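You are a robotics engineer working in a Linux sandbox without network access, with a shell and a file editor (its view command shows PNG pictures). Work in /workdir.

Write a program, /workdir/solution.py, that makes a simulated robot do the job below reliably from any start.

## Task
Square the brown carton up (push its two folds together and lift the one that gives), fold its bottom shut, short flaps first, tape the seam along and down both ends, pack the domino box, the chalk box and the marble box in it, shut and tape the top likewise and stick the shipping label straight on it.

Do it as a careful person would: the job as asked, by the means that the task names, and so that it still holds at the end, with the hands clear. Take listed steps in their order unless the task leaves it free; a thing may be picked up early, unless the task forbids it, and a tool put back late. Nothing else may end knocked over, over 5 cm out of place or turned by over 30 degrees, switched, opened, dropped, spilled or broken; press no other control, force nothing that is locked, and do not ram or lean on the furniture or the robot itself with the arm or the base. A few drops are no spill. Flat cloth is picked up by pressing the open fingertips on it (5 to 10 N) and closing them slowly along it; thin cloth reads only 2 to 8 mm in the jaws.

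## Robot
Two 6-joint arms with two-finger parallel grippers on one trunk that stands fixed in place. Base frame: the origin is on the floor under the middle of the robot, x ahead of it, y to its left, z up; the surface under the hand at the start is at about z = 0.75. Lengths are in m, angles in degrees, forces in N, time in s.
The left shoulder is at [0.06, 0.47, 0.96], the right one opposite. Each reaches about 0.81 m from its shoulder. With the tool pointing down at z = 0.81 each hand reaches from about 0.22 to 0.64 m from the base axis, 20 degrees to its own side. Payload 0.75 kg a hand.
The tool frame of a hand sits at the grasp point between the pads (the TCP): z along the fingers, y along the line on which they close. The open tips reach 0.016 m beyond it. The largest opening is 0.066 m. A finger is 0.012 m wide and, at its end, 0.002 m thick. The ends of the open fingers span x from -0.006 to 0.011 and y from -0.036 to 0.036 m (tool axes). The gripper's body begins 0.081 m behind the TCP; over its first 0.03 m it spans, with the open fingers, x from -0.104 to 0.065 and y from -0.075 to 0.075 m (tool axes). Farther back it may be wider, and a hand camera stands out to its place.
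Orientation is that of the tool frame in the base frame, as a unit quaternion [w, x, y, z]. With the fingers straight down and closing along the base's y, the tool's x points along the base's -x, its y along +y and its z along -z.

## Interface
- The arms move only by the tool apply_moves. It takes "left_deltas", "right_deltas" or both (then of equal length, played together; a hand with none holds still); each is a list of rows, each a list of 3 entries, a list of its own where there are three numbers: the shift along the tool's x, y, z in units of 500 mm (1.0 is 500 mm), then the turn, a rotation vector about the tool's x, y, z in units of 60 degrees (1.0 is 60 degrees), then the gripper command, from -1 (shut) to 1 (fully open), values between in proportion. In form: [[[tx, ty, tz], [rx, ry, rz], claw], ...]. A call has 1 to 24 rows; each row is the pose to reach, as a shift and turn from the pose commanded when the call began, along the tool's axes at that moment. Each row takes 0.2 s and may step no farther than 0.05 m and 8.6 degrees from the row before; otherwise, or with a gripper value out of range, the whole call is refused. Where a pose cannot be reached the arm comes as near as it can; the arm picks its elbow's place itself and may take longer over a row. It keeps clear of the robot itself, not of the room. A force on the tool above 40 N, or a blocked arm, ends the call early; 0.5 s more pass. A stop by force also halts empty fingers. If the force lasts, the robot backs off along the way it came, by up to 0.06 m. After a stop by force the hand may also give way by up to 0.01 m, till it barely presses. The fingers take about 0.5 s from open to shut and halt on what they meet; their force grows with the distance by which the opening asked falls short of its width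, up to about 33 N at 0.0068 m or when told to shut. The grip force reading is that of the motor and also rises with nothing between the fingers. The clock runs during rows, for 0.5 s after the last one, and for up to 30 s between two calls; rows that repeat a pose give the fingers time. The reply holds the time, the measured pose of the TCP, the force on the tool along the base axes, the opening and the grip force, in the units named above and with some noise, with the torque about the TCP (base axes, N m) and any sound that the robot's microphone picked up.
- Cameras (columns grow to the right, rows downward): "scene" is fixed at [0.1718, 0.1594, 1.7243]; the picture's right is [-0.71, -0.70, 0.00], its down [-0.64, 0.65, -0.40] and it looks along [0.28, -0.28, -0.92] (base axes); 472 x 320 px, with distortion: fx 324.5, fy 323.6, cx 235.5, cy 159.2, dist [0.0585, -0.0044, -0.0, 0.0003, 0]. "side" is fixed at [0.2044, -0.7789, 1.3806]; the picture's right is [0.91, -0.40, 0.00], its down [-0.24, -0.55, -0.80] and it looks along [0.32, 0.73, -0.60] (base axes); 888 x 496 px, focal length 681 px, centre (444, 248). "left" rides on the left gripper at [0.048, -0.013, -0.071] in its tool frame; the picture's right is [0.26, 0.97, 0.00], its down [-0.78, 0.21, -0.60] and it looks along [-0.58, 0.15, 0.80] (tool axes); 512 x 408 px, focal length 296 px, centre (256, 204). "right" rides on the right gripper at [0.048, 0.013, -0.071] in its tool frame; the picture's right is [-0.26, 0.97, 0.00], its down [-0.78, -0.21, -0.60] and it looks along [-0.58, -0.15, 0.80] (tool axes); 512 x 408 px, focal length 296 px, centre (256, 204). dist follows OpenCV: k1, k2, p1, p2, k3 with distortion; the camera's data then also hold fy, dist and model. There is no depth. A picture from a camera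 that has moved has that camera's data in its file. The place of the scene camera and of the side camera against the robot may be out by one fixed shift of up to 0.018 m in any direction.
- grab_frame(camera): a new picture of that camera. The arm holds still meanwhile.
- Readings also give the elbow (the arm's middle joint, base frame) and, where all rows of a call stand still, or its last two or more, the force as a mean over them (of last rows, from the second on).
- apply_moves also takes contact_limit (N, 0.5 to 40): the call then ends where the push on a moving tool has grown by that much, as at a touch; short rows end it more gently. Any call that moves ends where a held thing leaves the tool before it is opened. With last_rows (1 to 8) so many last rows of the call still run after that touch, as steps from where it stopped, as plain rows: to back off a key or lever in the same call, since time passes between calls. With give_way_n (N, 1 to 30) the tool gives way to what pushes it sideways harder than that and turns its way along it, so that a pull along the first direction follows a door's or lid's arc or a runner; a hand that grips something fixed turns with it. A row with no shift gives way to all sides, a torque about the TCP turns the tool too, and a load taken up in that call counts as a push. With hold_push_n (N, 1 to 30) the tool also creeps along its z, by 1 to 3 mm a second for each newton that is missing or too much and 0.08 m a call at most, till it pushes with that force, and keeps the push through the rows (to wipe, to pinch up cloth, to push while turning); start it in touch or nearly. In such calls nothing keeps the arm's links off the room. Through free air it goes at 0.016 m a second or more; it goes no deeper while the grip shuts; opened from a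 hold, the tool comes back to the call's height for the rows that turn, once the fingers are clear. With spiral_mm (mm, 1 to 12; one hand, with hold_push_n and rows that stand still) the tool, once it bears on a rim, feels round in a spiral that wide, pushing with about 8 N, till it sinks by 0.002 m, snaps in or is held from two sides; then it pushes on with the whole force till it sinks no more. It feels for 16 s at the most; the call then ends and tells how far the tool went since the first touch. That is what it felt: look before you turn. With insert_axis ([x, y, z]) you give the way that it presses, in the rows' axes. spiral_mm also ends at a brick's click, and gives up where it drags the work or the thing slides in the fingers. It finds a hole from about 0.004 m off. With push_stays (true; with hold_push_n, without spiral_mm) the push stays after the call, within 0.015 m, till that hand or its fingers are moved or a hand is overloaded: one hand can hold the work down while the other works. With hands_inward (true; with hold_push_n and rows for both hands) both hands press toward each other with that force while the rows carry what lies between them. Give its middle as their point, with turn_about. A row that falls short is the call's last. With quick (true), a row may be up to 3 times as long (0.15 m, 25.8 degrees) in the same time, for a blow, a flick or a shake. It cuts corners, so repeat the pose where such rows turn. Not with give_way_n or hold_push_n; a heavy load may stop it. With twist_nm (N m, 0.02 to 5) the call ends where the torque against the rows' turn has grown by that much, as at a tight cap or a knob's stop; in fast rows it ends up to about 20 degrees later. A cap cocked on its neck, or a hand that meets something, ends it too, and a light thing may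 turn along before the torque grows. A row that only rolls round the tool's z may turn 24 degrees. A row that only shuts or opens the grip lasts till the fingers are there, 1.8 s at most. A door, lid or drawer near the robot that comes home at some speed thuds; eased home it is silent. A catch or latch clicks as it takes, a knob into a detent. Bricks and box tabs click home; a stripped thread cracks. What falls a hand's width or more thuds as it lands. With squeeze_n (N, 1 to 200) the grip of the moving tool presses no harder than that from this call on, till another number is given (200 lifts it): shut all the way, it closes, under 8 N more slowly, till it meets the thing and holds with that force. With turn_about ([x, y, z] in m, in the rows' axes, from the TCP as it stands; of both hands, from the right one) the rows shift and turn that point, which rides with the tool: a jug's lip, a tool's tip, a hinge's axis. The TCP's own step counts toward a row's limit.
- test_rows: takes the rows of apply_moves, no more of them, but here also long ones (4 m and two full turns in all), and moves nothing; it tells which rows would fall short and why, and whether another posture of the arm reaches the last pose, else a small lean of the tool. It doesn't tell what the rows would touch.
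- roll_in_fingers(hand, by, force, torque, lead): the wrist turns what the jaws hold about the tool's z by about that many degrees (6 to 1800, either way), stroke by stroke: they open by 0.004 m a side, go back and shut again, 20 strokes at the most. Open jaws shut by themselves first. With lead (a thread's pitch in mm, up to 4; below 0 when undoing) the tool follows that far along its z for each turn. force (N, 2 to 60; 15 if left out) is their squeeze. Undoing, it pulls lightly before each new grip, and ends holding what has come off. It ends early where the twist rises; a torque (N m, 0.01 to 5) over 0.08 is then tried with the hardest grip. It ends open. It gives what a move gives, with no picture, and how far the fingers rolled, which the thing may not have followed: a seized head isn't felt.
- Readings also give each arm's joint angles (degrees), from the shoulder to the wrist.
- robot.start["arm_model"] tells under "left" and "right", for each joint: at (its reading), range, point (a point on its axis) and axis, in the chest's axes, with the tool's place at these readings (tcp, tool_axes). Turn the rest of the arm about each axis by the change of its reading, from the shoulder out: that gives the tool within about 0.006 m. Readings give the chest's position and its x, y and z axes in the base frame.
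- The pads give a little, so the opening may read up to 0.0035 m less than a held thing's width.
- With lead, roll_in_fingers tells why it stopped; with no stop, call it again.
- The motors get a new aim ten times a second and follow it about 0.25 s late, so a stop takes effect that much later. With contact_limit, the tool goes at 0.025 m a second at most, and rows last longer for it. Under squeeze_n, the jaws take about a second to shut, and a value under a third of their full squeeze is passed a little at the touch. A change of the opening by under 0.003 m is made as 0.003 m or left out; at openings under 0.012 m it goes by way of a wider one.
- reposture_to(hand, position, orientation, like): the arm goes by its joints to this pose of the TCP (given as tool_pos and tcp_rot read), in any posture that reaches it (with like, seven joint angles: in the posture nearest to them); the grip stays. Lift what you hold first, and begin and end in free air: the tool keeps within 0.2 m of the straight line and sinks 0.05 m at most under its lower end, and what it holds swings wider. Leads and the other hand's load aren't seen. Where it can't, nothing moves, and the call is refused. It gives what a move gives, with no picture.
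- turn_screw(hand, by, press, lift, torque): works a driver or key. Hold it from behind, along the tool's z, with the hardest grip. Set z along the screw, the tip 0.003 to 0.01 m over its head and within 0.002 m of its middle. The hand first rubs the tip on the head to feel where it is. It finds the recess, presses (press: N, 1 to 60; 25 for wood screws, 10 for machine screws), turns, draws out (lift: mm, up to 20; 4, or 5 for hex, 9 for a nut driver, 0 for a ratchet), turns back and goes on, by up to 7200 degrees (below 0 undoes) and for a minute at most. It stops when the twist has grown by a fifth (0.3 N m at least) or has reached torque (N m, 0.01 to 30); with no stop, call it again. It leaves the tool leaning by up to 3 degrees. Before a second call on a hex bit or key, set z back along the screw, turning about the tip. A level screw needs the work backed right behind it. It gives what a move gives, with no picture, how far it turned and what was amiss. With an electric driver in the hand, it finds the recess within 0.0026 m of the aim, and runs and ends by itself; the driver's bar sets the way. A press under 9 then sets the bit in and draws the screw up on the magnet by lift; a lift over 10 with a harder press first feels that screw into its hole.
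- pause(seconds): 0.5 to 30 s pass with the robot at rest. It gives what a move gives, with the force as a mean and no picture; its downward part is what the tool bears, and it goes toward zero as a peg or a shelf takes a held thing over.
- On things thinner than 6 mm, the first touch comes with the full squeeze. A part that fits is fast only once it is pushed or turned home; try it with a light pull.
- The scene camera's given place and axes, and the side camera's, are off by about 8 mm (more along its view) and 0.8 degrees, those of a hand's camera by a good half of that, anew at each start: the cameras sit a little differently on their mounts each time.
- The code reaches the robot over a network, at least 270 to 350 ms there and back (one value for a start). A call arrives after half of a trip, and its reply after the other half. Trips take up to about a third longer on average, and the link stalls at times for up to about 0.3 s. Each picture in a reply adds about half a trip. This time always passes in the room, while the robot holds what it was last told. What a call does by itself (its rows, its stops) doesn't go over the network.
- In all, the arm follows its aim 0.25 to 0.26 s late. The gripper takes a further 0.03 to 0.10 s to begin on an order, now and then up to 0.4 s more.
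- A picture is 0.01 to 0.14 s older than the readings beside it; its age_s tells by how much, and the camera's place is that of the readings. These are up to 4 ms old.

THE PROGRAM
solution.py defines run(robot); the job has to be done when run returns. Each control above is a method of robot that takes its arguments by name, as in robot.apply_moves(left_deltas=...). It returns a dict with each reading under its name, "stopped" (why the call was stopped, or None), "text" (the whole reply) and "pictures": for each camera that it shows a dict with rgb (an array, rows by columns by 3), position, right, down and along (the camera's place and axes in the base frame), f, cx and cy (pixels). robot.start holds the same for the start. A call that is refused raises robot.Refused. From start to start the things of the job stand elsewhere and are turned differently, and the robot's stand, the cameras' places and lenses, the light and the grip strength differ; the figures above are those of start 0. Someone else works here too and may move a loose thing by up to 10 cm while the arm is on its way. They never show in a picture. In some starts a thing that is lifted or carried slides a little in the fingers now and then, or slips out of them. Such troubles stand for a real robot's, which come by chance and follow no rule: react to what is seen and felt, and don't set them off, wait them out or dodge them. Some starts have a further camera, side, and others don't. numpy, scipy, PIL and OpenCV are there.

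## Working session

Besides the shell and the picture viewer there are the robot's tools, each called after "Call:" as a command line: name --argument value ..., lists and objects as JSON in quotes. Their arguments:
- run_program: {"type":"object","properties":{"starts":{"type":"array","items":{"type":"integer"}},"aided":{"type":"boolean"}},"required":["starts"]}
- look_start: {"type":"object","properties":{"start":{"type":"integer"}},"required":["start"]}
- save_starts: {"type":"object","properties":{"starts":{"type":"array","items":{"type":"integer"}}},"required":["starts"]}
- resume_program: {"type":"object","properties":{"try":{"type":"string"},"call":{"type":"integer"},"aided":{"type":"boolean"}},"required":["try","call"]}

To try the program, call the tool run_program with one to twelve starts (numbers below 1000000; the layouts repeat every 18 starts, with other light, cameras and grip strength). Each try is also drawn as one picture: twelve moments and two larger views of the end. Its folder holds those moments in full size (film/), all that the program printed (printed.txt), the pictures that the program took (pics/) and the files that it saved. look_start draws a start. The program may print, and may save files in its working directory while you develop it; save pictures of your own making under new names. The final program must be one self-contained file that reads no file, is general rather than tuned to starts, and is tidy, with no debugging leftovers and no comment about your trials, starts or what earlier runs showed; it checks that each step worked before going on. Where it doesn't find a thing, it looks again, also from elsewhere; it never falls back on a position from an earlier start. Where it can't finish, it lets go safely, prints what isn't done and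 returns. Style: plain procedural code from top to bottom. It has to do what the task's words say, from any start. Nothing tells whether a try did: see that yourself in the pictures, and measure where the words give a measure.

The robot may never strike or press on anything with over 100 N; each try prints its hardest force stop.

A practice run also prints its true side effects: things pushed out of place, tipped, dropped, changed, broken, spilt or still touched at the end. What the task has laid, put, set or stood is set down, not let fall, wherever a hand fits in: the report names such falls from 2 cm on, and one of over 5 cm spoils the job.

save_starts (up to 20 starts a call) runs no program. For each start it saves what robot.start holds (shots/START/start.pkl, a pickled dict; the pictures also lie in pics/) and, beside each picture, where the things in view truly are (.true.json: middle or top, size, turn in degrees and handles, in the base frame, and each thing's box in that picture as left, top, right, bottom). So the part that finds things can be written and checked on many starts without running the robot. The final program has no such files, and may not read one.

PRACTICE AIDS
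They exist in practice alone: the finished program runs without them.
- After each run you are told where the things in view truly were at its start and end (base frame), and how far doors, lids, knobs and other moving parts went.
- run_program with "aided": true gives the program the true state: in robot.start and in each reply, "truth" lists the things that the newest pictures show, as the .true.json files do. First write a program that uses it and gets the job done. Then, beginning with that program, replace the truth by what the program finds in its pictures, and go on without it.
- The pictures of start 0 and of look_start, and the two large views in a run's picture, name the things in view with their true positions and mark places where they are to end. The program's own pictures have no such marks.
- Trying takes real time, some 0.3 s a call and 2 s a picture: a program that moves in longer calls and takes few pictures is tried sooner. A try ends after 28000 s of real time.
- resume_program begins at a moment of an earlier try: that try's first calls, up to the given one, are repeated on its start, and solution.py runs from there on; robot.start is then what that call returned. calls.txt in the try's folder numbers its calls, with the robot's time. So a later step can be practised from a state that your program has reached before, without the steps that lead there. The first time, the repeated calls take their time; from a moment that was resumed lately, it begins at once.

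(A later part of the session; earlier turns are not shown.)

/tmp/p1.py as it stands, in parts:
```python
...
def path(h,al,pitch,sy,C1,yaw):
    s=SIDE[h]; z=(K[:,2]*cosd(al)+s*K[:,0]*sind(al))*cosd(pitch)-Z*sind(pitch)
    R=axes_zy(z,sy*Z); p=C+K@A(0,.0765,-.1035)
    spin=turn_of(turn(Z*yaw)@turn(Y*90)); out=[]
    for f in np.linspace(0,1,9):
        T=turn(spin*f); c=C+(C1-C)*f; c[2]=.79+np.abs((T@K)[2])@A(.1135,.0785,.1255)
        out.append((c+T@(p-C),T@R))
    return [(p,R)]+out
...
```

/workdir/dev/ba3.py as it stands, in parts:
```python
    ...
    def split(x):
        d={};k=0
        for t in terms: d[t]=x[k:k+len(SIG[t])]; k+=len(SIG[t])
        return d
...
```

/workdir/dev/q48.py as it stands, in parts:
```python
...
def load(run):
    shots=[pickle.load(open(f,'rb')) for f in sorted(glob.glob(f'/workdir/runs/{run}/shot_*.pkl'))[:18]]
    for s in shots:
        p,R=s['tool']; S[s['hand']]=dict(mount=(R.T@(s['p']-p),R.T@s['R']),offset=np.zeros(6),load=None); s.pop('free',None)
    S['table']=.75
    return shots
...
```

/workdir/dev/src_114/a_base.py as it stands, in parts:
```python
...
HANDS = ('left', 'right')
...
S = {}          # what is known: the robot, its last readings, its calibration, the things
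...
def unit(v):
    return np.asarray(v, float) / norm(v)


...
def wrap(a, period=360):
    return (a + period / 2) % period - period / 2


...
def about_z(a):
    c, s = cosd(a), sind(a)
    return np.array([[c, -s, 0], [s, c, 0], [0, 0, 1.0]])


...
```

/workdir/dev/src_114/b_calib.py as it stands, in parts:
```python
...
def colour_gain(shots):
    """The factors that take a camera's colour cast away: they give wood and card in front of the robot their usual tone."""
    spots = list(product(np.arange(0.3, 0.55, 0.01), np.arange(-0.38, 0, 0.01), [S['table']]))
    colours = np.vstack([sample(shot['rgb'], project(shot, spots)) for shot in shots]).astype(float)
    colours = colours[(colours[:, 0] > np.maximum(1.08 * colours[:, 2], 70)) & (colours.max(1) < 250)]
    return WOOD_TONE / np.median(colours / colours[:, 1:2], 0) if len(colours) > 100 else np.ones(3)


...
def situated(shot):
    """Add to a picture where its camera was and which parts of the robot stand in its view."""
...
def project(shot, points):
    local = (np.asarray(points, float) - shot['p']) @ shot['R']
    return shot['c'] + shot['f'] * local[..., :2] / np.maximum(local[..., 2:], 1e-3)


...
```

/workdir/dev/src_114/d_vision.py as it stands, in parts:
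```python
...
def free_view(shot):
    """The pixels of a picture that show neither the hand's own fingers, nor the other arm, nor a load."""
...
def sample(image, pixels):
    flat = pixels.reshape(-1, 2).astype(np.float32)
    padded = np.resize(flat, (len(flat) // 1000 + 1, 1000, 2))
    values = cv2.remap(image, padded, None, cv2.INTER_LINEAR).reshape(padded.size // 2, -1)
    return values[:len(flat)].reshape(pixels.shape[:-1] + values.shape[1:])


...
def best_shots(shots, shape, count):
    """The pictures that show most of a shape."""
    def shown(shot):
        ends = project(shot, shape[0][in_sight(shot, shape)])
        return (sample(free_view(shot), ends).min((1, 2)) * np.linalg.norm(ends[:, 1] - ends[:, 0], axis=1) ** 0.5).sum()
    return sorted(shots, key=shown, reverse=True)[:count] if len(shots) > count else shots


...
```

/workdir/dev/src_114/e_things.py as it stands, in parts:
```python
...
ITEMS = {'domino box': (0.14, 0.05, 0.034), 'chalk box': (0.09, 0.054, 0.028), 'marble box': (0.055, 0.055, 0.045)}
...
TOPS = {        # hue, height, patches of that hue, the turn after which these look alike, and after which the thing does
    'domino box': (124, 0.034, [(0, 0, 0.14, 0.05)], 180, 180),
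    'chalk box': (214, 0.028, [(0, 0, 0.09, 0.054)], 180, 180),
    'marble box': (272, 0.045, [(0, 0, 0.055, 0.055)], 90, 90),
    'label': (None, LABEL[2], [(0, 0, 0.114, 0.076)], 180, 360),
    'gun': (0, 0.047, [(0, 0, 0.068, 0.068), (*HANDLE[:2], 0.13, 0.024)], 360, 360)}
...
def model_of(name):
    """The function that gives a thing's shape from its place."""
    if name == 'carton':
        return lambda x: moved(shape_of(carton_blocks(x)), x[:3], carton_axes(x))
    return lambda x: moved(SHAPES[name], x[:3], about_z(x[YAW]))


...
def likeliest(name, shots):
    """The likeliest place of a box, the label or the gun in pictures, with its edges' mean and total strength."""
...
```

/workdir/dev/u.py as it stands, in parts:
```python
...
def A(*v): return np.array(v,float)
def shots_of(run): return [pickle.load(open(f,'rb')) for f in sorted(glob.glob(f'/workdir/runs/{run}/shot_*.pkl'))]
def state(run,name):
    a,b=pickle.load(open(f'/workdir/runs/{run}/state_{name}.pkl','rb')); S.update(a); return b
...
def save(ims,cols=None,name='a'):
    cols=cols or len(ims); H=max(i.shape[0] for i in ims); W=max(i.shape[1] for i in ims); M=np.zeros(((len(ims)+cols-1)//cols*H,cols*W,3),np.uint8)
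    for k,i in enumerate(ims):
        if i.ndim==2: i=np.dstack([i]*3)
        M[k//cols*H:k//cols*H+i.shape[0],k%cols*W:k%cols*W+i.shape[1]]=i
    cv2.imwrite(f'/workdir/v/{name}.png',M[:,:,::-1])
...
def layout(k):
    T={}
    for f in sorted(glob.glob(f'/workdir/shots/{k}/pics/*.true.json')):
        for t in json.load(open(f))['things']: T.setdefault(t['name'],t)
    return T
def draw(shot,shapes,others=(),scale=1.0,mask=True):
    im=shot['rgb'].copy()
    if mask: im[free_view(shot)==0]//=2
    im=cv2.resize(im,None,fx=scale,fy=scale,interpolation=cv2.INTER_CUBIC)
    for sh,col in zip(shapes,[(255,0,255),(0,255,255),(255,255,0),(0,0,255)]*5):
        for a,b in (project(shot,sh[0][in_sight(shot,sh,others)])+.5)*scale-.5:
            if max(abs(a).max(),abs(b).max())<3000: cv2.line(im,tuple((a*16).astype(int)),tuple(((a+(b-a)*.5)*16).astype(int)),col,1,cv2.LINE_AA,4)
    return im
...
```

```bash
cd /workdir && cat src/d_vision.py && cat > dev/q50.py <<'EOF'
exec(open('/workdir/dev/u.py').read())
r='115_start113'; state(r,'failed'); sh=shots_of(r); print(len(sh),{n:np.round(x[:4],3) for n,x in S['things'].items()},S['table'])
x=A(.517-.01,.164+.003,S['table']+.006,-76); m=model_of('marble box')(x)
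good=best_shots(sh,m,8)
save([draw(s,[m]) for s in good],4)
print(likeliest('marble box',sh))
EOF
python dev/q50.py
```

```text
# ---------------------------------------------------------------- fitting shapes to pictures

def line_edges(*corners, piece=0.02):
    """A chain of straight lines cut into short pieces: an array of (start, end)."""
    chains = [np.linspace(a, b, int(norm(np.subtract(b, a)) / piece + 0.7) + 1) for a, b in zip(corners, corners[1:])]
    return np.concatenate([np.stack([chain[:-1], chain[1:]], 1) for chain in chains])


def ring_edges(centre, radius, count, first=0, last=360):
    points = centre + radius * np.array([heading(a) for a in np.linspace(first, last, count + 1)])
    return np.stack([points[:-1], points[1:]], 1)


def block_edges(box):
    centre, R, half = box
    pieces = []
    for k in range(3):
        line = np.linspace(-half[k], half[k], int(half[k] * 100 + 0.63) + 1)[:, None] * R[:, k]
        for i, j in ((1, 1), (1, -1), (-1, 1), (-1, -1)):
            points = centre + line + i * half[k - 1] * R[:, k - 1] + j * half[k - 2] * R[:, k - 2]
            pieces.append(np.stack([points[:-1], points[1:]], 1))
    return np.concatenate(pieces)


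def shape_of(blocks):
    """A shape is an array of edge pieces with a list of the blocks that fill it."""
    return np.concatenate([block_edges(box) for box in blocks]), list(blocks)


def moved(shape, p, R):
    return p + shape[0] @ R.T, [(p + R @ centre, R @ axes, half) for centre, axes, half in shape[1]]


def hidden(eye, points, blocks):
    """Which points are hidden from the eye by the blocks."""
    out = np.zeros(len(points), bool)
    for centre, R, half in blocks:
        start, way = (eye - centre) @ R, (points - eye) @ R + 1e-9
        a, b = (0.0004 - half - start) / way, (half - 0.0004 - start) / way
        near, far = np.minimum(a, b).max(1), np.maximum(a, b).min(1)
        out |= (near < far) & (near < 1) & (far > 0)
    return out


def free_view(shot):
    """The pixels of a picture that show neither the hand's own fingers, nor the other arm, nor a load."""
    if 'free' not in shot:
        free = np.zeros(shot['rgb'].shape[:2], np.uint8)
        free[3:-3, 3:-3] = 1
        for points in shot['masks']:
            points = points[(points - shot['p']) @ shot['R'][:, 2] > 0.008]
            if len(points) > 2:
                hull = cv2.convexHull(np.clip(project(shot, points), -3000, 3000).astype(np.int32))
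                cv2.fillConvexPoly(free, hull, 0)
                cv2.polylines(free, [hull], True, 0, 16)
        shot['free'] = free
    return shot['free']


def near_card(shot):
    """The pixels of a picture that have the colour of card, or lie beside such."""
    red, green, blue = np.moveaxis(cv2.blur(shot['rgb'], (3, 3)).astype(np.float32), 2, 0)
    card = (red > 1.15 * blue + 5) & (red > 0.97 * green) & (green > blue)
    return cv2.dilate(cv2.erode(card.astype(np.uint8), np.ones((3, 3))), np.ones((13, 13)))


def slopes(shot, blur, card=False):
    """The colour steps across the picture's columns and rows, as relative changes; if asked, only those at card."""
    level = np.log(shot['rgb'].astype(np.float32) + 25)
    level = cv2.GaussianBlur(level + 1.5 * (level - level.mean(2, keepdims=True)), (0, 0), blur)
    scale = 1.25 * (blur + 0.5) * (near_card(shot)[..., None].astype(np.float32) if card else 1)
    return [cv2.Sobel(level, cv2.CV_32F, *way, ksize=1) * scale for way in ((1, 0), (0, 1))]


def sample(image, pixels):
    flat = pixels.reshape(-1, 2).astype(np.float32)
    padded = np.resize(flat, (len(flat) // 1000 + 1, 1000, 2))
    values = cv2.remap(image, padded, None, cv2.INTER_LINEAR).reshape(padded.size // 2, -1)
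    return values[:len(flat)].reshape(pixels.shape[:-1] + values.shape[1:])


def edge_strength(shot, steps, ends, samples=4, most=1.0):
    """How clearly each piece with these ends (..., 2, 2) lies on an edge of the picture, and how much it counts."""
    along = ends[..., 1, :] - ends[..., 0, :]
    length = np.linalg.norm(along, axis=-1) + 1e-6
    pixels = ends[..., :1, :] + (np.arange(samples)[:, None] + 0.5) / samples * along[..., None, :]
    right, down = (sample(image, pixels).mean(-2) for image in steps)
    step = np.linalg.norm(right * along[..., 1:] - down * along[..., :1], axis=-1) / length
    seen = sample(free_view(shot), pixels).min((-1, -2)) * np.minimum(length / 10, 1)
    return (np.log1p(np.minimum(step, most) / 0.03) - 0.7) * seen, seen


def in_sight(shot, shape, others=()):
    middle = shape[0].mean(1)
    return ~hidden(shot['p'], middle, [*shape[1], *others]) & ((middle - shot['p']) @ shot['R'][:, 2] > 0.03)


def best_shots(shots, shape, count):
    """The pictures that show most of a shape."""
    def shown(shot):
        ends = project(shot, shape[0][in_sight(shot, shape)])
        return (sample(free_view(shot), ends).min((1, 2)) * np.linalg.norm(ends[:, 1] - ends[:, 0], axis=1) ** 0.5).sum()
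    return sorted(shots, key=shown, reverse=True)[:count] if len(shots) > count else shots


def distinct(found, keep, angle):
    """The best few places out of (score, x, y, yaw) that differ from each other."""
    best = []
    for _, x, y, yaw in sorted(found, reverse=True):
        if len(best) < keep and all(np.hypot(x - b[0], y - b[1]) > 0.025 or abs(wrap(yaw - b[2])) > angle for b in best):
            best.append((x, y, yaw))
    return best


def edge_places(shots, name, guess, yaws, reach, keep, bare=0.0):
    """The likeliest places of a thing within `reach` of a guess and with so much bare table round, going by its edges."""
    line = np.arange(-reach, reach + 0.001, 0.008)
    grid = np.stack(np.meshgrid(line, line, [0], indexing='ij'), -1).reshape(-1, 3)
    grid = grid[bare_round(guess[:3] + grid) >= bare] if bare else grid
    steps, found = [slopes(shot, 3.5, name == 'carton') for shot in shots], []
    for yaw in yaws:
        shape, score = model_of(name)(np.r_[guess[:3], yaw, guess[4:]]), np.zeros(len(grid))
        for shot, step in zip(shots, steps):
            seen = in_sight(shot, shape)
            pieces = shape[0][seen][::1 + seen.sum() // 90]
            if len(pieces):
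                ends = project(shot, grid[:, None, None] + pieces).astype(np.float32)
                score += edge_strength(shot, step, ends, 1, 0.25)[0].sum(1) * seen.sum() / len(pieces)
        found += [(score[k], *(guess[:2] + grid[k, :2]), yaw) for k in np.argsort(-score)[:12]]
    return [np.r_[x, y, guess[2], yaw, guess[4:]] for x, y, yaw in distinct(found, keep, 14)]


def coloured(shot, hue):
    """How well each pixel agrees with a hue in degrees, or with white for None."""
    tone, depth, light = np.moveaxis(cv2.cvtColor(shot['rgb'].astype(np.float32) / 255, cv2.COLOR_RGB2HSV), 2, 0)
    if hue is None:
        return ramp(depth, 0.22, 0.12) * ramp(light - max(0.55, 0.75 * np.percentile(light, 85)), 0, 0.15)
    width = 20 if abs(wrap(hue - 20)) < 30 else 32
    return ramp(np.abs(wrap(tone - hue)), width, width / 2) * ramp(depth, 0.12, 0.22) * ramp(light, 0.1, 0.2)


CELL = 0.004
CELLS = np.stack(np.meshgrid(np.arange(0.1, 0.9, CELL), np.arange(-0.85, 0.65, CELL), indexing='ij'), -1)


def bare_round(points):
    """How far the table is bare, or covered by the carton alone, round each point."""
    cells = np.clip(np.round((points[..., :2] - CELLS[0, 0]) / CELL).astype(int), 0, np.array(CELLS.shape[:2]) - 1)
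    return S['bare'][cells[..., 0], cells[..., 1]]


def colour_map(shots, hue, z):
    """How well each cell of the level z agrees with a hue, mostly by the pictures that show it steeply and near."""
    points = np.dstack([CELLS, np.full(CELLS.shape[:2], z)])
    total, count = np.zeros(CELLS.shape[:2]), np.full(CELLS.shape[:2], 0.15)
    for shot in shots:
        pixels = project(shot, points)
        sight = points - shot['p']
        seen = sample(free_view(shot), pixels)[..., 0] * (sight @ shot['R'][:, 2] > 0.03)
        seen = seen * sight[..., 2] ** 2 / (sight ** 2).sum(-1) ** 2
        total, count = total + seen * sample(coloured(shot, hue), pixels)[..., 0], count + seen
    return total / count


def colour_places(shots, hue, z, patches, yaws, keep):
    """The likeliest (x, y, yaw) of a thing whose top at the level z has patches (x, y, length, width) of a hue."""
    picture_of, found = colour_map(shots, hue, z), []
    line = np.arange(-55, 56) * CELL
    around = np.stack(np.meshgrid(line, line, indexing='ij'), -1)
    for yaw in yaws:
        local = around @ about_z(yaw)[:2, :2]
        outside = np.array([(np.abs(local - patch[:2]) - np.divide(patch[2:], 2)).max(-1) for patch in patches])
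        inner, rim = outside.min(0) < 0, (outside.min(0) > 0.014) & (outside[0] < 0.034)
        score = cv2.filter2D(picture_of, -1, inner / inner.sum() - 2.5 * rim / rim.sum(), borderType=cv2.BORDER_CONSTANT)
        peaks = (score > 0.12) & (score == cv2.dilate(score, np.ones((9, 9), np.uint8)))
        found += [(value, *cell, yaw) for value, cell in zip(score[peaks], CELLS[peaks])]
    return distinct(found, keep, 180)


def refine(shots, model, guess, steps, others=(), blurs=(3, 1.6, 1.2, 0.9)):
    """Adjust the parameters of a model that have a step, till its edges lie on the pictures' edges.

    Gives the parameters, the edges' mean strength and their total strength."""
    x, steps = np.array(guess, float), np.diag(steps)[np.nonzero(steps)]
    random, size = np.random.default_rng(0), len(steps)
    for blur in blurs:
        shape, offsets, tables, weights, rates = model(x), np.arange(-15, 16) * blur * 0.4, [], [], []
        changed = np.array([model(x + step)[0].mean(1) for step in steps])
        for shot in shots:
            seen = in_sight(shot, shape, others)
            ends = project(shot, shape[0][seen])
            normal = (ends[:, 1] - ends[:, 0])[:, ::-1] * [1, -1]
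            normal /= np.linalg.norm(normal, axis=1)[:, None] + 1e-9
            table, weight = edge_strength(shot, slopes(shot, blur), ends[:, None] + offsets[:, None, None] * normal[:, None, None])
            rate_of = ((project(shot, changed[:, seen]) - project(shot, shape[0][seen].mean(1))) * normal).sum(-1)
            used = weight[:, 15] > 0
            tables, weights, rates = tables + [table[used]], weights + [weight[used, 15]], rates + [rate_of[:, used]]
        table, rates, kept = np.vstack(tables), np.hstack(rates) / (blur * 0.4), np.zeros((1, size))
        for spread in (blur + 1.5) * 0.82 ** np.arange(20):
            moves = (random.uniform(size=(160, size)) < 3 / size) * random.normal(0, spread, (160, size))
            trials = np.vstack([kept, kept[random.integers(len(kept), size=160)] + moves])
            at = np.clip(15 + trials @ rates, 0, 29.999)
            row, low = np.arange(len(table)), at.astype(int)
            total = (table[row, low] * (1 + low - at) + table[row, low + 1] * (at - low)).sum(1)
            order = np.argsort(0.02 * (trials ** 2).sum(1) - total)
            kept = trials[order[:2 + int(4 * spread)]]
        x = x + kept[0] @ steps
    return x, float(total[order[0]] / max(np.hstack(weights).sum(), 12)), float(total[order[0]])
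30 {'domino box': array([ 0.424,  0.072,  0.758, 93.596]), 'chalk box': array([  0.515,   0.057,   0.758, 100.617]), 'stand': array([ 0.756, -0.312,  0.752,  4.063]), 'carton': array([  0.523,  -0.232,   0.758, 120.685])} 0.7520684255527417
(array([0.5232, 0.1345, 0.7589, 3.066 ]), 1.3073918194353344, 159.37628107628706)
```

View /workdir/v/a.png

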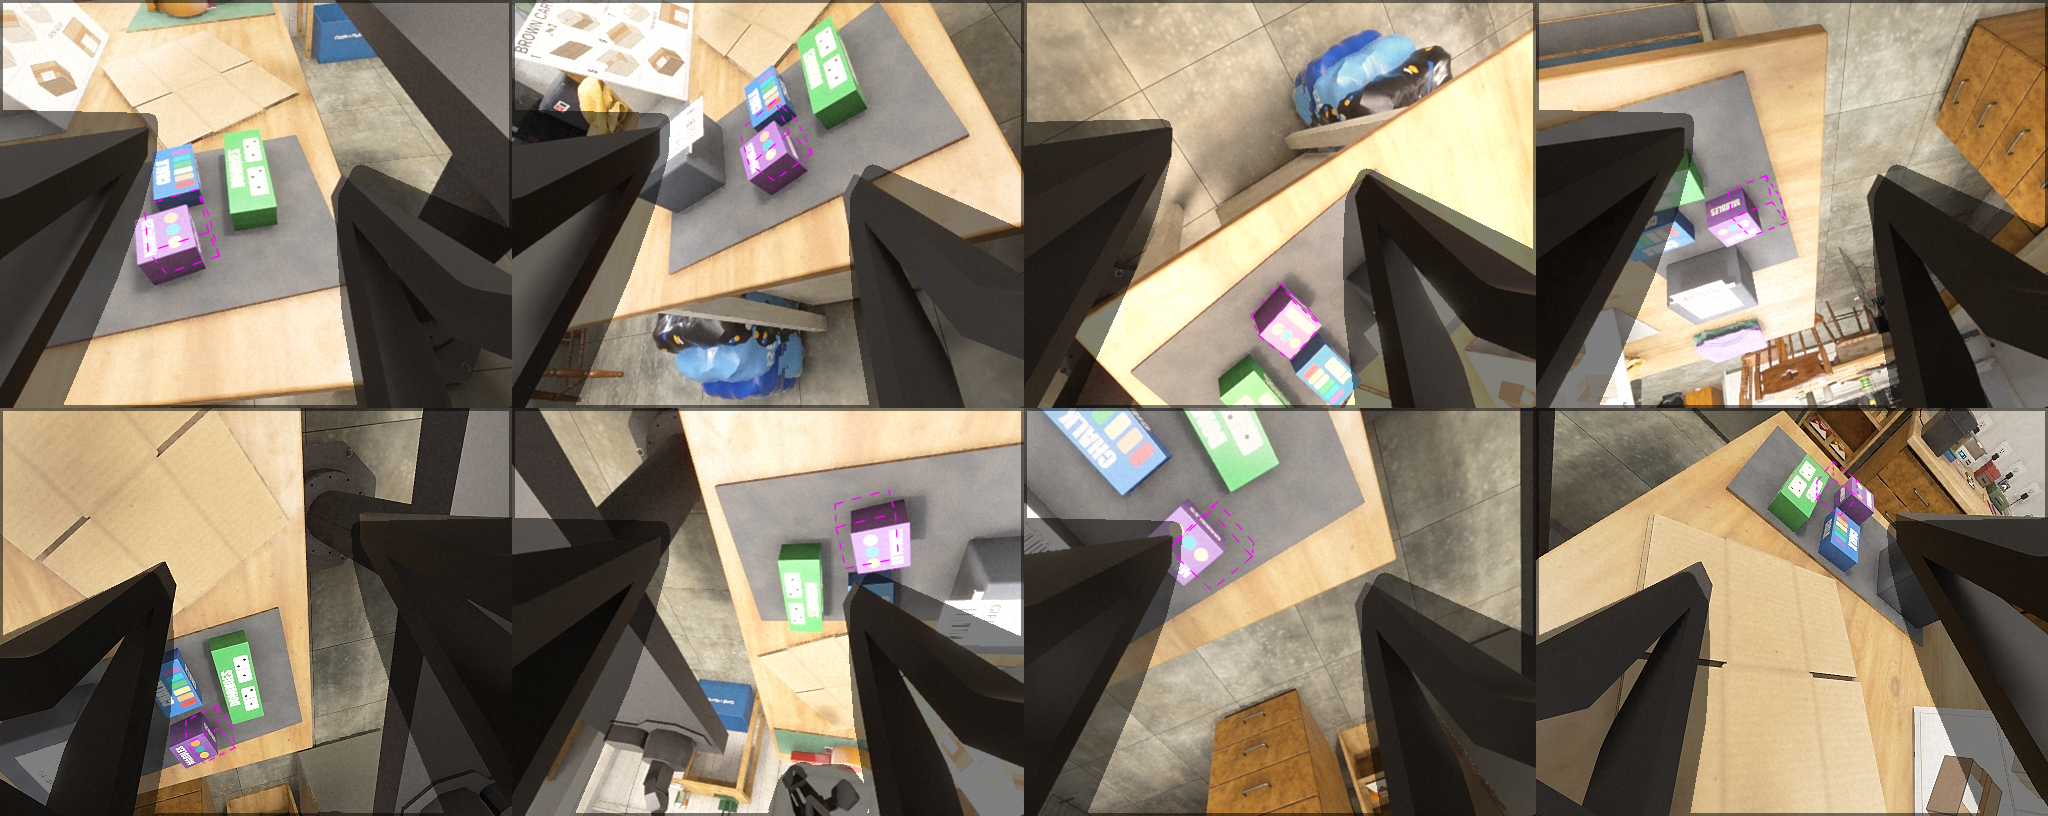

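```bash
cd /workdir && cat src/b_calib.py && cat > dev/q50.py <<'EOF'
exec(open('/workdir/dev/u.py').read())
r='115_start113'; state(r,'failed'); sh=shots_of(r)
x=A(.508,.166,S['table']+.006,-76); m=model_of('marble box')(x)
for s in sh:
    px=project(s,x[:3]+Z*.045+about_z(x[3])@A(.02,.0,0))
    if 5<px[0]<505 and 5<px[1]<400 and free_view(s)[int(px[1]),int(px[0])]:
        u,v=px.astype(int); c=np.median(s['rgb'][v-8:v+8,u-8:u+8].reshape(-1,3),0); print(s['n'],s['hand'],c,cv2.cvtColor((c/255).astype(np.float32)[None,None],cv2.COLOR_RGB2HSV)[0,0],s['rgb'].max((0,1)))
EOF
python dev/q50.py; grep -c . runs/115_start113/trace.txt; cut -c1-110 runs/115_start113/trace.txt | grep -v still_picture | tail -24
```

```text
# ---------------------------------------------------------------- cameras and their calibration

SURVEY = {
    'left': [[67, 0, 110, -21, 75, 52], [67, -5, 112, -21, 53, 111], [38, 30, 58, 7, 93, 89],
             [0, 19, 117, 78, 80, 24], [33, 6, 128, 97, 45, 23], [-9, 8, 131, 79, 69, -12],
             [38, 29, 65, 18, 89, -50], [18, 15, 82, 14, 88, -94], [72, 0, 109, -34, 90, -26]],
    'right': [[39, 21, 68, 5, 102, 79], [56, 8, 102, -24, 70, 96], [53, -16, 121, 26, 43, 61],
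              [72, 6, 117, -42, 93, 9], [71, 8, 119, -56, 70, -5], [24, 19, 83, 14, 80, -82],
              [37, 34, 45, 3, 115, -58], [-2, 26, 107, 72, 85, -4], [-19, -6, 133, 56, 65, 3]]}


def begin(robot):
    S.update(robot=robot, read=robot.start, table=0.75, things={}, heard='')
    for hand in HANDS:
        p, R = read_pose(hand)
        shot = robot.start['pictures'][hand]
        Rc = Rotation.from_matrix(np.column_stack([shot['right'], shot['down'], shot['along']])).as_matrix()
        S[hand] = dict(offset=np.zeros(6), friction=np.ones(6), gain=np.ones(3), grip=1.0,
                       mount=(R.T @ (shot['position'] - p), R.T @ Rc))
    for hand in HANDS:
        empty(hand)
        sync(hand)


def camera_pose(hand, q, mount):
    p, R = forward(hand, q)
    return p + R @ mount[0], R @ mount[1]


def balanced(hand, rgb):
    return np.clip(np.round(rgb * S[hand]['gain']), 0, 255).astype(np.uint8)


def colour_gain(shots):
    """The factors that take a camera's colour cast away: they give wood and card in front of the robot their usual tone."""
    spots = list(product(np.arange(0.3, 0.55, 0.01), np.arange(-0.38, 0, 0.01), [S['table']]))
    colours = np.vstack([sample(shot['rgb'], project(shot, spots)) for shot in shots]).astype(float)
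    colours = colours[(colours[:, 0] > np.maximum(1.08 * colours[:, 2], 70)) & (colours.max(1) < 250)]
    return WOOD_TONE / np.median(colours / colours[:, 1:2], 0) if len(colours) > 100 else np.ones(3)


def picture(hand):
    """A picture from a hand, with its camera's calibrated place."""
    shot = call('grab_frame', camera=hand)['pictures'][hand]
    return situated(dict(rgb=balanced(hand, shot['rgb']), f=shot['f'], c=np.array([shot['cx'], shot['cy']]) - 0.5,
                         hand=hand, q=read_joints(hand), other=read_joints(OTHER[hand]), gap=gap(hand)))


def situated(shot):
    """Add to a picture where its camera was and which parts of the robot stand in its view."""
    hand, other = shot['hand'], OTHER[shot['hand']]
    q = shot['q'] + S[hand]['offset']
    shot['p'], shot['R'] = camera_pose(hand, q, S[hand]['mount'])
    shot['tool'] = p, R = forward(hand, q)
    finger = np.vstack([FINGER, FINGER_ROOT]) + [0, shot['gap'] / 2, 0]
    elbow, wrist, p2, R2 = links(other, shot['other'] + S[other]['offset'])
    ball = 0.05 * np.vstack([np.eye(3), -np.eye(3)])
    points = p2 + gripper_points(0.05) @ R2.T
    shot['masks'] = [p + finger @ R.T, p + finger * [1, -1, 1] @ R.T, points[:2 * len(FINGER)], points[2 * len(FINGER):],
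                     np.vstack([wrist + ball, elbow + ball])]
    shot['masks'] += [at + S[h]['load'] @ axes.T for h, at, axes in ((hand, p, R), (other, p2, R2)) if S[h]['load'] is not None]
    return shot


def project(shot, points):
    local = (np.asarray(points, float) - shot['p']) @ shot['R']
    return shot['c'] + shot['f'] * local[..., :2] / np.maximum(local[..., 2:], 1e-3)


def rays(shot, pixels):
    flat = (np.asarray(pixels, float) - shot['c']) / shot['f']
    return np.concatenate([flat, np.ones(flat.shape[:-1] + (1,))], -1) @ shot['R'].T


def on_level(shot, pixels, z):
    d = rays(shot, pixels)
    return shot['p'] + d * ((z - shot['p'][2]) / np.minimum(d[..., 2], -1e-3))[..., None]


def texture_spots(shot, pitch=0.0012):
    """Spots of texture in a picture: their pixels, how they look from straight above, and their rough places."""
    grid = np.dstack(np.meshgrid(np.arange(0.2, 0.9, pitch), np.arange(0.6, -0.7, -pitch), [S['table'] + 0.01]))
    pixels = project(shot, grid).astype(np.float32)
    free = cv2.remap(free_view(shot), pixels, None, cv2.INTER_NEAREST) * (np.linalg.norm(grid - shot['p'], axis=-1) < 0.62)
    left, top, width, height = cv2.boundingRect(free)
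    grid, pixels, free = (image[top:top + height, left:left + width] for image in (grid, pixels, free))
    grey = cv2.remap(shot['rgb'].astype(np.float32).mean(2), pixels, None, cv2.INTER_CUBIC)
    fine = grey - cv2.GaussianBlur(grey, (0, 0), 8)
    even = np.clip(128 + 50 * fine / np.sqrt(cv2.GaussianBlur(fine ** 2, (0, 0), 8) + 16), 0, 255).astype(np.uint8)
    sift = cv2.SIFT_create(contrastThreshold=0.02)
    keys = sorted({key.pt: key for key in sift.detect(even, free)}.values(), key=lambda key: -key.response)[:1500]
    for key in keys:
        key.angle = 0
    keys, words = sift.compute(even, keys)
    spots = grid[0, 0] + (np.array([key.pt for key in keys]) - 0.25) @ [X, -Y] * pitch
    return project(shot, spots), np.sqrt(words / words.sum(1, keepdims=True)), spots


def feature_tracks(shots):
    """Spots of texture seen in three or more pictures: picture index, spot index, pixel, first guess of the spots."""
    found, group = [texture_spots(shot) for shot in shots], {}
    for i, (pa, wa, sa) in enumerate(found):
        for j, (pb, wb, sb) in enumerate(found[:i]):
            unlike = np.sqrt(np.maximum(2 - 2 * wa @ wb.T, 0)) + (cdist(sa, sb) > 0.13)
            pairs, two = np.c_[np.arange(len(pa)), unlike.argmin(1)], np.partition(unlike, 1, axis=1)
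            pairs = pairs[(two[:, 0] < 0.8 * np.minimum(two[:, 1], 0.8)) & (unlike.argmin(0)[pairs[:, 1]] == pairs[:, 0])]
            if len(pairs) < 12:
                continue
            _, good = cv2.findEssentialMat((pa[pairs[:, 0]] - shots[i]['c']) / shots[i]['f'],
                                           (pb[pairs[:, 1]] - shots[j]['c']) / shots[j]['f'],
                                           np.eye(3), cv2.RANSAC, 0.999, 1 / shots[i]['f'])
            if good is not None and (good > 0).sum() >= 12:
                for a, b in pairs[good.ravel() > 0]:
                    joined = group.get((i, a), {(i, a)}) | group.get((j, b), {(j, b)})
                    group.update({member: joined for member in joined})
    tracks = sorted({tuple(sorted(t)) for t in group.values() if len(t) >= 3 and len({i for i, _ in t}) == len(t)})
    check(len(tracks) >= 40, 'the table shows too little texture to calibrate the arms')
    return (np.array([i for t in tracks for i, _ in t]), np.array([n for n, t in enumerate(tracks) for _ in t]),
            np.array([found[i][0][k] for t in tracks for i, k in t]),
            np.array([np.median([found[i][2][k] for i, k in t], axis=0) for t in tracks]))


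def corrected(hand, x):
    """Joint offsets and camera mount of one hand out of the vector of both hands' corrections."""
    x = x[:12] if hand == 'left' else x[12:]
    return x[:6], (S[hand]['mount'][0] + x[6:9] / 1000, S[hand]['mount'][1] @ turn(x[9:]))


def adjust(shots, tracks):
    """Bundle adjustment of the joint offsets, the camera mounts and the spots."""
    view, spot, pixels, first = tracks
    spread = np.array([2, 1, 1, 4, 2, 4, 5, 5, 5, 0.5, 0.5, 0.5] * 2)
    centre, focal = np.array([s['c'] for s in shots])[view], np.array([s['f'] for s in shots])[view, None]

    def misses(x, spots):
        fixes = {hand: corrected(hand, x) for hand in HANDS}
        places = [camera_pose(s['hand'], s['q'] + fixes[s['hand']][0], fixes[s['hand']][1]) for s in shots]
        local = np.einsum('nij,ni->nj', np.array([R for _, R in places])[view],
                          spots[spot] - np.array([p for p, _ in places])[view])
        return centre + focal * local[:, :2] / local[:, 2:] - pixels

    x, spots = np.zeros(24), first.copy()
    for k in range(24):
        r = misses(x, spots)
        weight = 2 / np.sqrt(1 + (r ** 2).sum(1) / max(0.7, 30 * 0.75 ** k) ** 2)[:, None, None]
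        Jx = np.stack([(misses(x + d, spots) - r) / 1e-4 for d in np.eye(24) * 1e-4], -1) * weight
        Js = np.stack([(misses(x, spots + d) - r) / 1e-6 for d in np.eye(3) * 1e-6], -1) * weight
        hold = 1 / (0.03 if k < 6 else 0.2) ** 2
        D, B, g = np.tile(np.eye(3) * hold, (len(spots), 1, 1)), np.zeros((len(spots), 3, 24)), (spots - first) * hold
        np.add.at(D, spot, np.einsum('nki,nkj->nij', Js, Js))
        np.add.at(B, spot, np.einsum('nki,nkj->nij', Js, Jx))
        np.add.at(g, spot, np.einsum('nki,nk->ni', Js, r * weight[..., 0]))
        D = np.linalg.inv(D)
        A = np.einsum('nki,nkj->ij', Jx, Jx) + np.diag(spread ** -2) - np.einsum('nki,nkj->ij', B, D @ B)
        step = -np.linalg.solve(A, np.einsum('nki,nk->i', Jx, r * weight[..., 0]) + x / spread ** 2
                                - np.einsum('nki,nk->i', D @ B, g))
        x = x + step
        spots = spots - np.einsum('nij,nj->ni', D, g + B @ step)
    check(np.median(np.linalg.norm(misses(x, spots), axis=1)) < 1.2, 'the pictures do not agree, so the arms are not calibrated')
    return x


def calibrate():
    """Look at the table from many sides and work out the true joint angles and camera places."""
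    shots, lags = [], {hand: [] for hand in HANDS}
    for k in range(len(SURVEY['left'])):
        play({hand: joint_track(hand, [np.array(SURVEY[hand][k], float)], 1.0, 0.04) for hand in HANDS})
        call('pause', seconds=0.5)
        for hand in HANDS:
            arm = S[hand]
            lags[hand].append((trailing(hand, arm['aim'], arm['way']) - trailing(hand, arm['aim'], 0 * arm['way']),
                               arm['aim'] - joints(hand)))
            shots.append(picture(hand))
    x = adjust(shots, feature_tracks(shots))
    for hand in HANDS:
        arm = S[hand]
        given, short = np.moveaxis(np.array(lags[hand]), 1, 0)
        arm['friction'] = 1 + (given * short).sum(0) / ((given ** 2).sum(0) + 0.4)
        arm['offset'], arm['mount'] = corrected(hand, x)
        arm['aim'] = arm['aim'] + arm['offset']
        arm['gain'] = colour_gain([shot for shot in shots if shot['hand'] == hand])
    shots = [situated(dict(shot, rgb=balanced(shot['hand'], shot['rgb']))) for shot in shots]
    for shot in shots[-2:]:
        S[shot['hand']]['view'] = dict(f=shot['f'], c=shot['c'], free=free_view(dict(shot, masks=shot['masks'][:2])))
    return shots
5 left [243.  215.  251.5] [286.0274   0.1451   0.9863] [255 255 255]
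9 left [231. 186. 246.] [285.       0.2439   0.9647] [255 255 255]
13 left [225. 194. 242.] [278.75     0.1983   0.949 ] [255 255 255]
17 left [56. 60. 86.] [232.       0.3488   0.3373] [255 255 255]
22 right [121.  76. 128.] [291.923    0.4062   0.502 ] [255 255 255]
25 left [122. 184. 240.] [208.4746   0.4917   0.9412] [255 255 255]
26 right [127.  113.5 123. ] [317.7779   0.1063   0.498 ] [255 255 255]
29 left [171. 241. 244.] [182.4658   0.2992   0.9569] [255 255 255]
30 right [167. 116. 155.] [314.1177   0.3054   0.6549] [255 255 255]
33 left [240. 245. 252.] [215.0001   0.0476   0.9882] [255 255 255]
34 right [164.  123.5 137. ] [340.       0.247    0.6431] [255 255 255]
44 left [255. 207. 237.] [322.5      0.1882   1.    ] [255 255 239]
47 left [221. 163. 208.] [313.4483   0.2624   0.8667] [255 255 239]
56 left [255. 214. 236.] [327.8049   0.1608   1.    ] [255 255 239]
46
19 t=27 g>g>survey>calibrate L [336 122 960] e[ 0 -2  2] F[ 6 -3 -2] g66.0 R [ 316 -206  943] e[ 1  0 -1] F[0 
20 t=28 g>g>survey>calibrate  | C[ 532 -236  756] y-60.1 up[ 0  0 90] th2 
23 t=32 g>g>survey>calibrate L [402 339 945] e[-1  0  0] F[1 0 2] g66.0 R [ 447 -248  966] e[ 2 -1 -2] F[-8 -3
24 t=33 g>g>survey>calibrate  | C[ 532 -236  756] y-60.1 up[ 0  0 90] th2 
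27 t=39 g>g>survey>calibrate L [407 121 980] e[ 1  0 -2] F[-8  6 -2] g66.0 R [ 426 -182 1037] e[ 2  2 -2] F[-8
28 t=40 g>g>survey>calibrate  | C[ 532 -236  756] y-60.1 up[ 0  0 90] th2 
31 t=47 g>g>survey>calibrate L [ 443  296 1009] e[2 1 4] F[ 8 -2  1] g66.0 R [ 444 -294  942] e[2 0 0] F[ 7 -1
32 t=48 g>g>survey>calibrate  | C[ 532 -236  756] y-60.1 up[ 0  0 90] th2 
35 t=52 g>g>survey>calibrate L [ 256  227 1007] e[ 0 -1  2] F[ 2 -6  0] g66.0 R [ 369 -417  952] e[ 1  1 -1] F
36 t=53 g>g>survey>calibrate  | C[ 532 -236  756] y-60.1 up[ 0  0 90] th2 
39 t=78 g>g>survey>find>look>travel L [ 384  304 1019] e[ 1 -4  0] F[-4  5 -2] g66.0 | C[ 532 -236  756] y-60.
42 t=83 g>g>survey>find>look>travel L [ 375  137 1017] e[ 2  3 -3] F[-5  6 -2] g66.0 | C[ 532 -236  756] y-60.
45 t=87 g>g>survey>find>look>travel L [ 521  127 1018] e[0 2 0] F[-6  7 -1] g66.0 | C[ 531 -236  756] y-60.0 u
48 t=92 g>g>survey>find>look>travel L [ 346  260 1028] e[ 2 -5  3] F[ 6 -6  1] g66.0 | C[ 532 -236  756] y-60.
51 t=97 g>g>survey>find>look>travel L [ 444  520 1016] e[-1 -1 -3] F[-2  1  2] g66.0 | C[ 532 -236  756] y-60.
54 t=101 g>g>survey>find>look>travel L [ 530  374 1020] e[-2  0 -1] F[-7  2 -2] g66.0 | C[ 532 -236  756] y-60
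57 t=105 g>g>survey>find>look>travel R [ 395 -390 1020] e[-1  0 -4] F[ 1  0 -4] g66.0 | C[ 532 -236  756] y-60
60 t=110 g>g>survey>find>look>travel R [ 421 -155 1023] e[-2 -2  1] F[-6 -4 -1] g66.0 | C[ 532 -236  756] y-60
63 t=114 g>g>survey>find>look>travel R [ 564 -183 1018] e[-3  1 -4] F[-7 -3 -1] g66.0 | C[ 532 -236  756] y-60
66 t=118 g>g>survey>find>look>travel R [ 363 -273 1020] e[ 2  0 -3] F[7 3 1] g66.0 | C[ 532 -236  756] y-60.1 
69 t=123 g>g>survey>find>look>travel R [ 477 -549 1024] e[-2 -1 -2] F[ 1 -1 -1] g66.0 | C[ 531 -236  756] y-60
72 t=128 g>g>survey>find>look>travel R [ 562 -414 1027] e[-1 -1  5] F[ 1 -1  2] g66.0 | C[ 532 -236  756] y-60
75 t=134 let_go>park>travel L [ 280  368 1004] e[ 2 -1 -2] F[ 5 -2  1] g66.0 | C[ 532 -236  756] y-60.1 up[ 0 
76 t=139 let_go>park>travel R [ 280 -368 1005] e[ 2  0 -1] F[5 2 1] g66.0 | C[ 532 -236  756] y-60.0 up[ 0  0 
```

```bash
cd /workdir && cat dev/surveys.txt | tr '\n' ' '; echo; cat dev/q44.py; cat > dev/q51.py <<'EOF'
exec(open('/workdir/dev/u.py').read())
runs=open('dev/surveys.txt').read().split()
runs+=[os.path.basename(d) for d in sorted(glob.glob('runs/11[35]_start*'))]
seen=set(); out={}
for r in runs:
    r=r.split(':')[0]; k=int(r.split('start')[1])
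    m='survey1' if os.path.exists(f'runs/{r}/state_survey1.pkl') else 'failed'
    if k in seen or not os.path.exists(f'runs/{r}/state_{m}.pkl') or k==78: continue
    seen.add(k); S.clear(); state(r,m); T=layout(k%18)
    sh=[situated(pickle.load(open(f,'rb'))) for f in sorted(glob.glob(f'runs/{r}/shot_*.pkl'))[:18]]
    for s in sh: s.pop('free',None); s.pop('truth',None); s.pop('things',None)
    off=np.r_[S['things']['domino box'][:2]-T['domino box']['centre'][:2],0]
    def cols(h,pts):
        c=[]
        for s in sh:
            if s['hand']!=h: continue
            px=project(s,pts); ok=(sample(free_view(s),px)[:,0]>0)&(unit(s['p']-pts.mean(0))[2]>.55)
            c.append(sample(s['rgb'],px)[ok])
        return np.vstack(c).astype(float)
    b=T['black packing board']; g=np.array(list(product(np.linspace(-.1,.1,15),np.linspace(-.18,.18,25),[.003])))@about_z(b['yaw']).T+b['centre']+off
    row={}
    for h in HANDS:
        gain=colour_gain([s for s in sh if s['hand']==h]); c=cols(h,g); c=c[(c.max(1)<1.35*c.min(1))&(c.max(1)<200)&(c.min(1)>30)]
        bg=1/np.median(c/c[:,1:2],0) if len(c)>30 else np.full(3,np.nan)
        w=cols(h,np.array(list(product(np.arange(0.3, 0.55, 0.01), np.arange(-0.38, 0, 0.01), [S['table']]))))
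        hs=[]
        for n,(L,W,H) in ITEMS.items():
            t=T[n]; pts=np.array(list(product(np.linspace(-L*.42,L*.42,9),np.linspace(-W*.42,W*.42,9),[H/2])))@about_z(t['yaw']).T+t['centre']+off
            c=cols(h,pts); o=[]
            for G in (np.ones(3),gain,bg):
                if len(c)<60 or np.isnan(G[0]): o.append(np.nan); continue
                hsv=cv2.cvtColor((np.clip(c*G,0,255)/255).astype(np.float32)[None],cv2.COLOR_RGB2HSV)[0]; d=wrap(hsv[:,0]-TOPS[n][0]); ok=(abs(d)<70)&(hsv[:,1]>.1); o.append(np.median(d[ok]) if ok.sum()>20 else np.nan)
            hs.append('%3.0f/%3.0f/%3.0f'%tuple(o))
        print(k,h[0],'wood %3.0f'%np.median(w[:,0]),'gw %.2f %.2f'%(gain[0],gain[2]),'gb %.2f %.2f'%(bg[0],bg[2]),'  '.join(hs))
EOF
python dev/q51.py 2>&1 | tail -90
```

```text
086_start0 086_start1 086_start3 086_start5 095_start8 084_start9 095_start10 095_start11 095_start12 084_start13 097_start14 097_start15 097_start16 084_start17 087_start20 087_start22 087_start23 087_start24 098_start25 097_start29 097_start30 098_start31 098_start36 098_start37 098_start40 098_start42 098_start43 101_start44 101_start45 101_start46 101_start47 101_start49 101_start53 101_start54 101_start55 101_start56 101_start57 101_start59 101_start60 107_start62 107_start63 107_start64 107_start65 107_start71 107_start77 107_start82 107_start85
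# survey regression: carton place, and the other things, against truth
exec(open('/workdir/dev/u.py').read())
import time
DBG={}; src=open('dev/dbg.py').read(); exec(src[src.index('def ctruth'):src.index('def side')])
def look(*a,**k): raise Failed('extra look')
for run in sys.argv[1:]:
    D=state(run,'survey1'); old=dict(S['things'])
    shots=[pickle.load(open(f,'rb')) for f in sorted(glob.glob(f'/workdir/runs/{run}/shot_*.pkl'))[:18]]
    for s in shots: s.pop('free',None)
    for h in HANDS: S[h].setdefault('load',None); S[h]['gain']=colour_gain([s for s in shots if s['hand']==h])
    shots=[situated(dict(s,rgb=balanced(s['hand'],s['rgb']))) for s in shots]
    calibrate=lambda: shots
    S['things']={}; S['table']=.75; t=time.time(); note=''
    try: survey()
    except Failed as e: note=str(e)
    print(run,note,' '.join('%s %.0f'%(k[:3],1000*norm(S['things'][k][:2]-old[k][:2])) for k in S['things'] if k in old),'|',np.round(S['things'].get('carton',np.zeros(3))[:2]*1000),ctext(D['T'])[:22],'%.0fs'%(time.time()-t),flush=True)
0 l wood 164 gw 1.02 1.03 gb 1.00 1.01   3/  5/  6   -0/  2/  1    2/  2/  1
0 r wood 206 gw 1.00 1.03 gb 0.98 1.04  -5/  0/  2   -2/  0/ -0   10/  6/  3
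1 l wood 209 gw 1.00 1.01 gb 0.98 0.99  -1/  0/ -1    3/  3/  2    6/  5/  4
1 r wood 216 gw 1.00 1.02 gb 0.97 1.02 nan/nan/nan    0/  1/ -1  nan/nan/nan
3 l wood 178 gw 1.00 0.94 gb 1.03 0.92  14/  5/ -0    7/  2/  3   -7/ -0/  7
3 r wood 184 gw 1.00 1.02 gb 1.03 1.01   0/  3/ -1   -1/  2/  2  nan/nan/nan
5 l wood 214 gw 1.02 1.01 gb 1.00 1.00   2/  2/  2   -1/  1/ -1    5/  7/  5
5 r wood 189 gw 0.96 1.03 gb 0.96 1.02  -3/  3/  2   -0/  0/ -0    9/  1/  2
8 l wood 206 gw 1.01 1.00 gb 1.00 0.99   2/  1/  0   -1/ -0/ -1    7/  8/  8
8 r wood 219 gw 1.03 0.97 gb 1.01 0.97   2/ -2/ -1   -0/ -1/ -2  nan/nan/nan
9 l wood 204 gw 1.01 0.99 gb 0.96 1.00  -6/ -8/  0    4/  3/  1   10/ 14/  3
9 r wood 202 gw 1.06 0.96 gb 1.00 0.98   1/ -7/ -1   -0/ -1/ -1    3/ 18/  6
10 l wood 172 gw 1.05 0.95 gb 1.06 0.94  17/  5/  3    1/  1/  1  -10/  2/  6
10 r wood 183 gw 0.99 0.97 gb 1.00 0.96   3/  1/ -1    1/ -1/ -1  nan/nan/nan
11 l wood 252 gw 0.95 1.07 gb 0.93 1.06 -13/  3/  5   -1/ -0/ -2   27/  6/  2
11 r wood 215 gw 1.00 1.02 gb 0.98 1.02  -2/  0/  2   -1/ -0/ -1    9/  7/  4
12 l wood 193 gw 1.04 0.98 gb 1.03 0.98   9/  2/  2   -0/  1/ -0   -2/  5/  5
12 r wood 193 gw 1.00 0.99 gb 1.00 0.98   2/ -0/ -1   -0/ -1/ -1    4/  6/  6
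13 l wood 172 gw 1.02 0.99 gb 0.99 0.98   2/ -2/  0   -1/ -0/ -2    2/  7/  3
13 r wood 226 gw 1.02 0.99 gb 1.00 0.99   1/ -1/ -0   -1/ -1/ -1    5/  8/  6
Traceback (most recent call last):
  File "/workdir/dev/q51.py", line 20, in <module>
    b=T['black packing board']; g=np.array(list(product(np.linspace(-.1,.1,15),np.linspace(-.18,.18,25),[.003])))@about_z(b['yaw']).T+b['centre']+off
      ~^^^^^^^^^^^^^^^^^^^^^^^
KeyError: 'black packing board'
```

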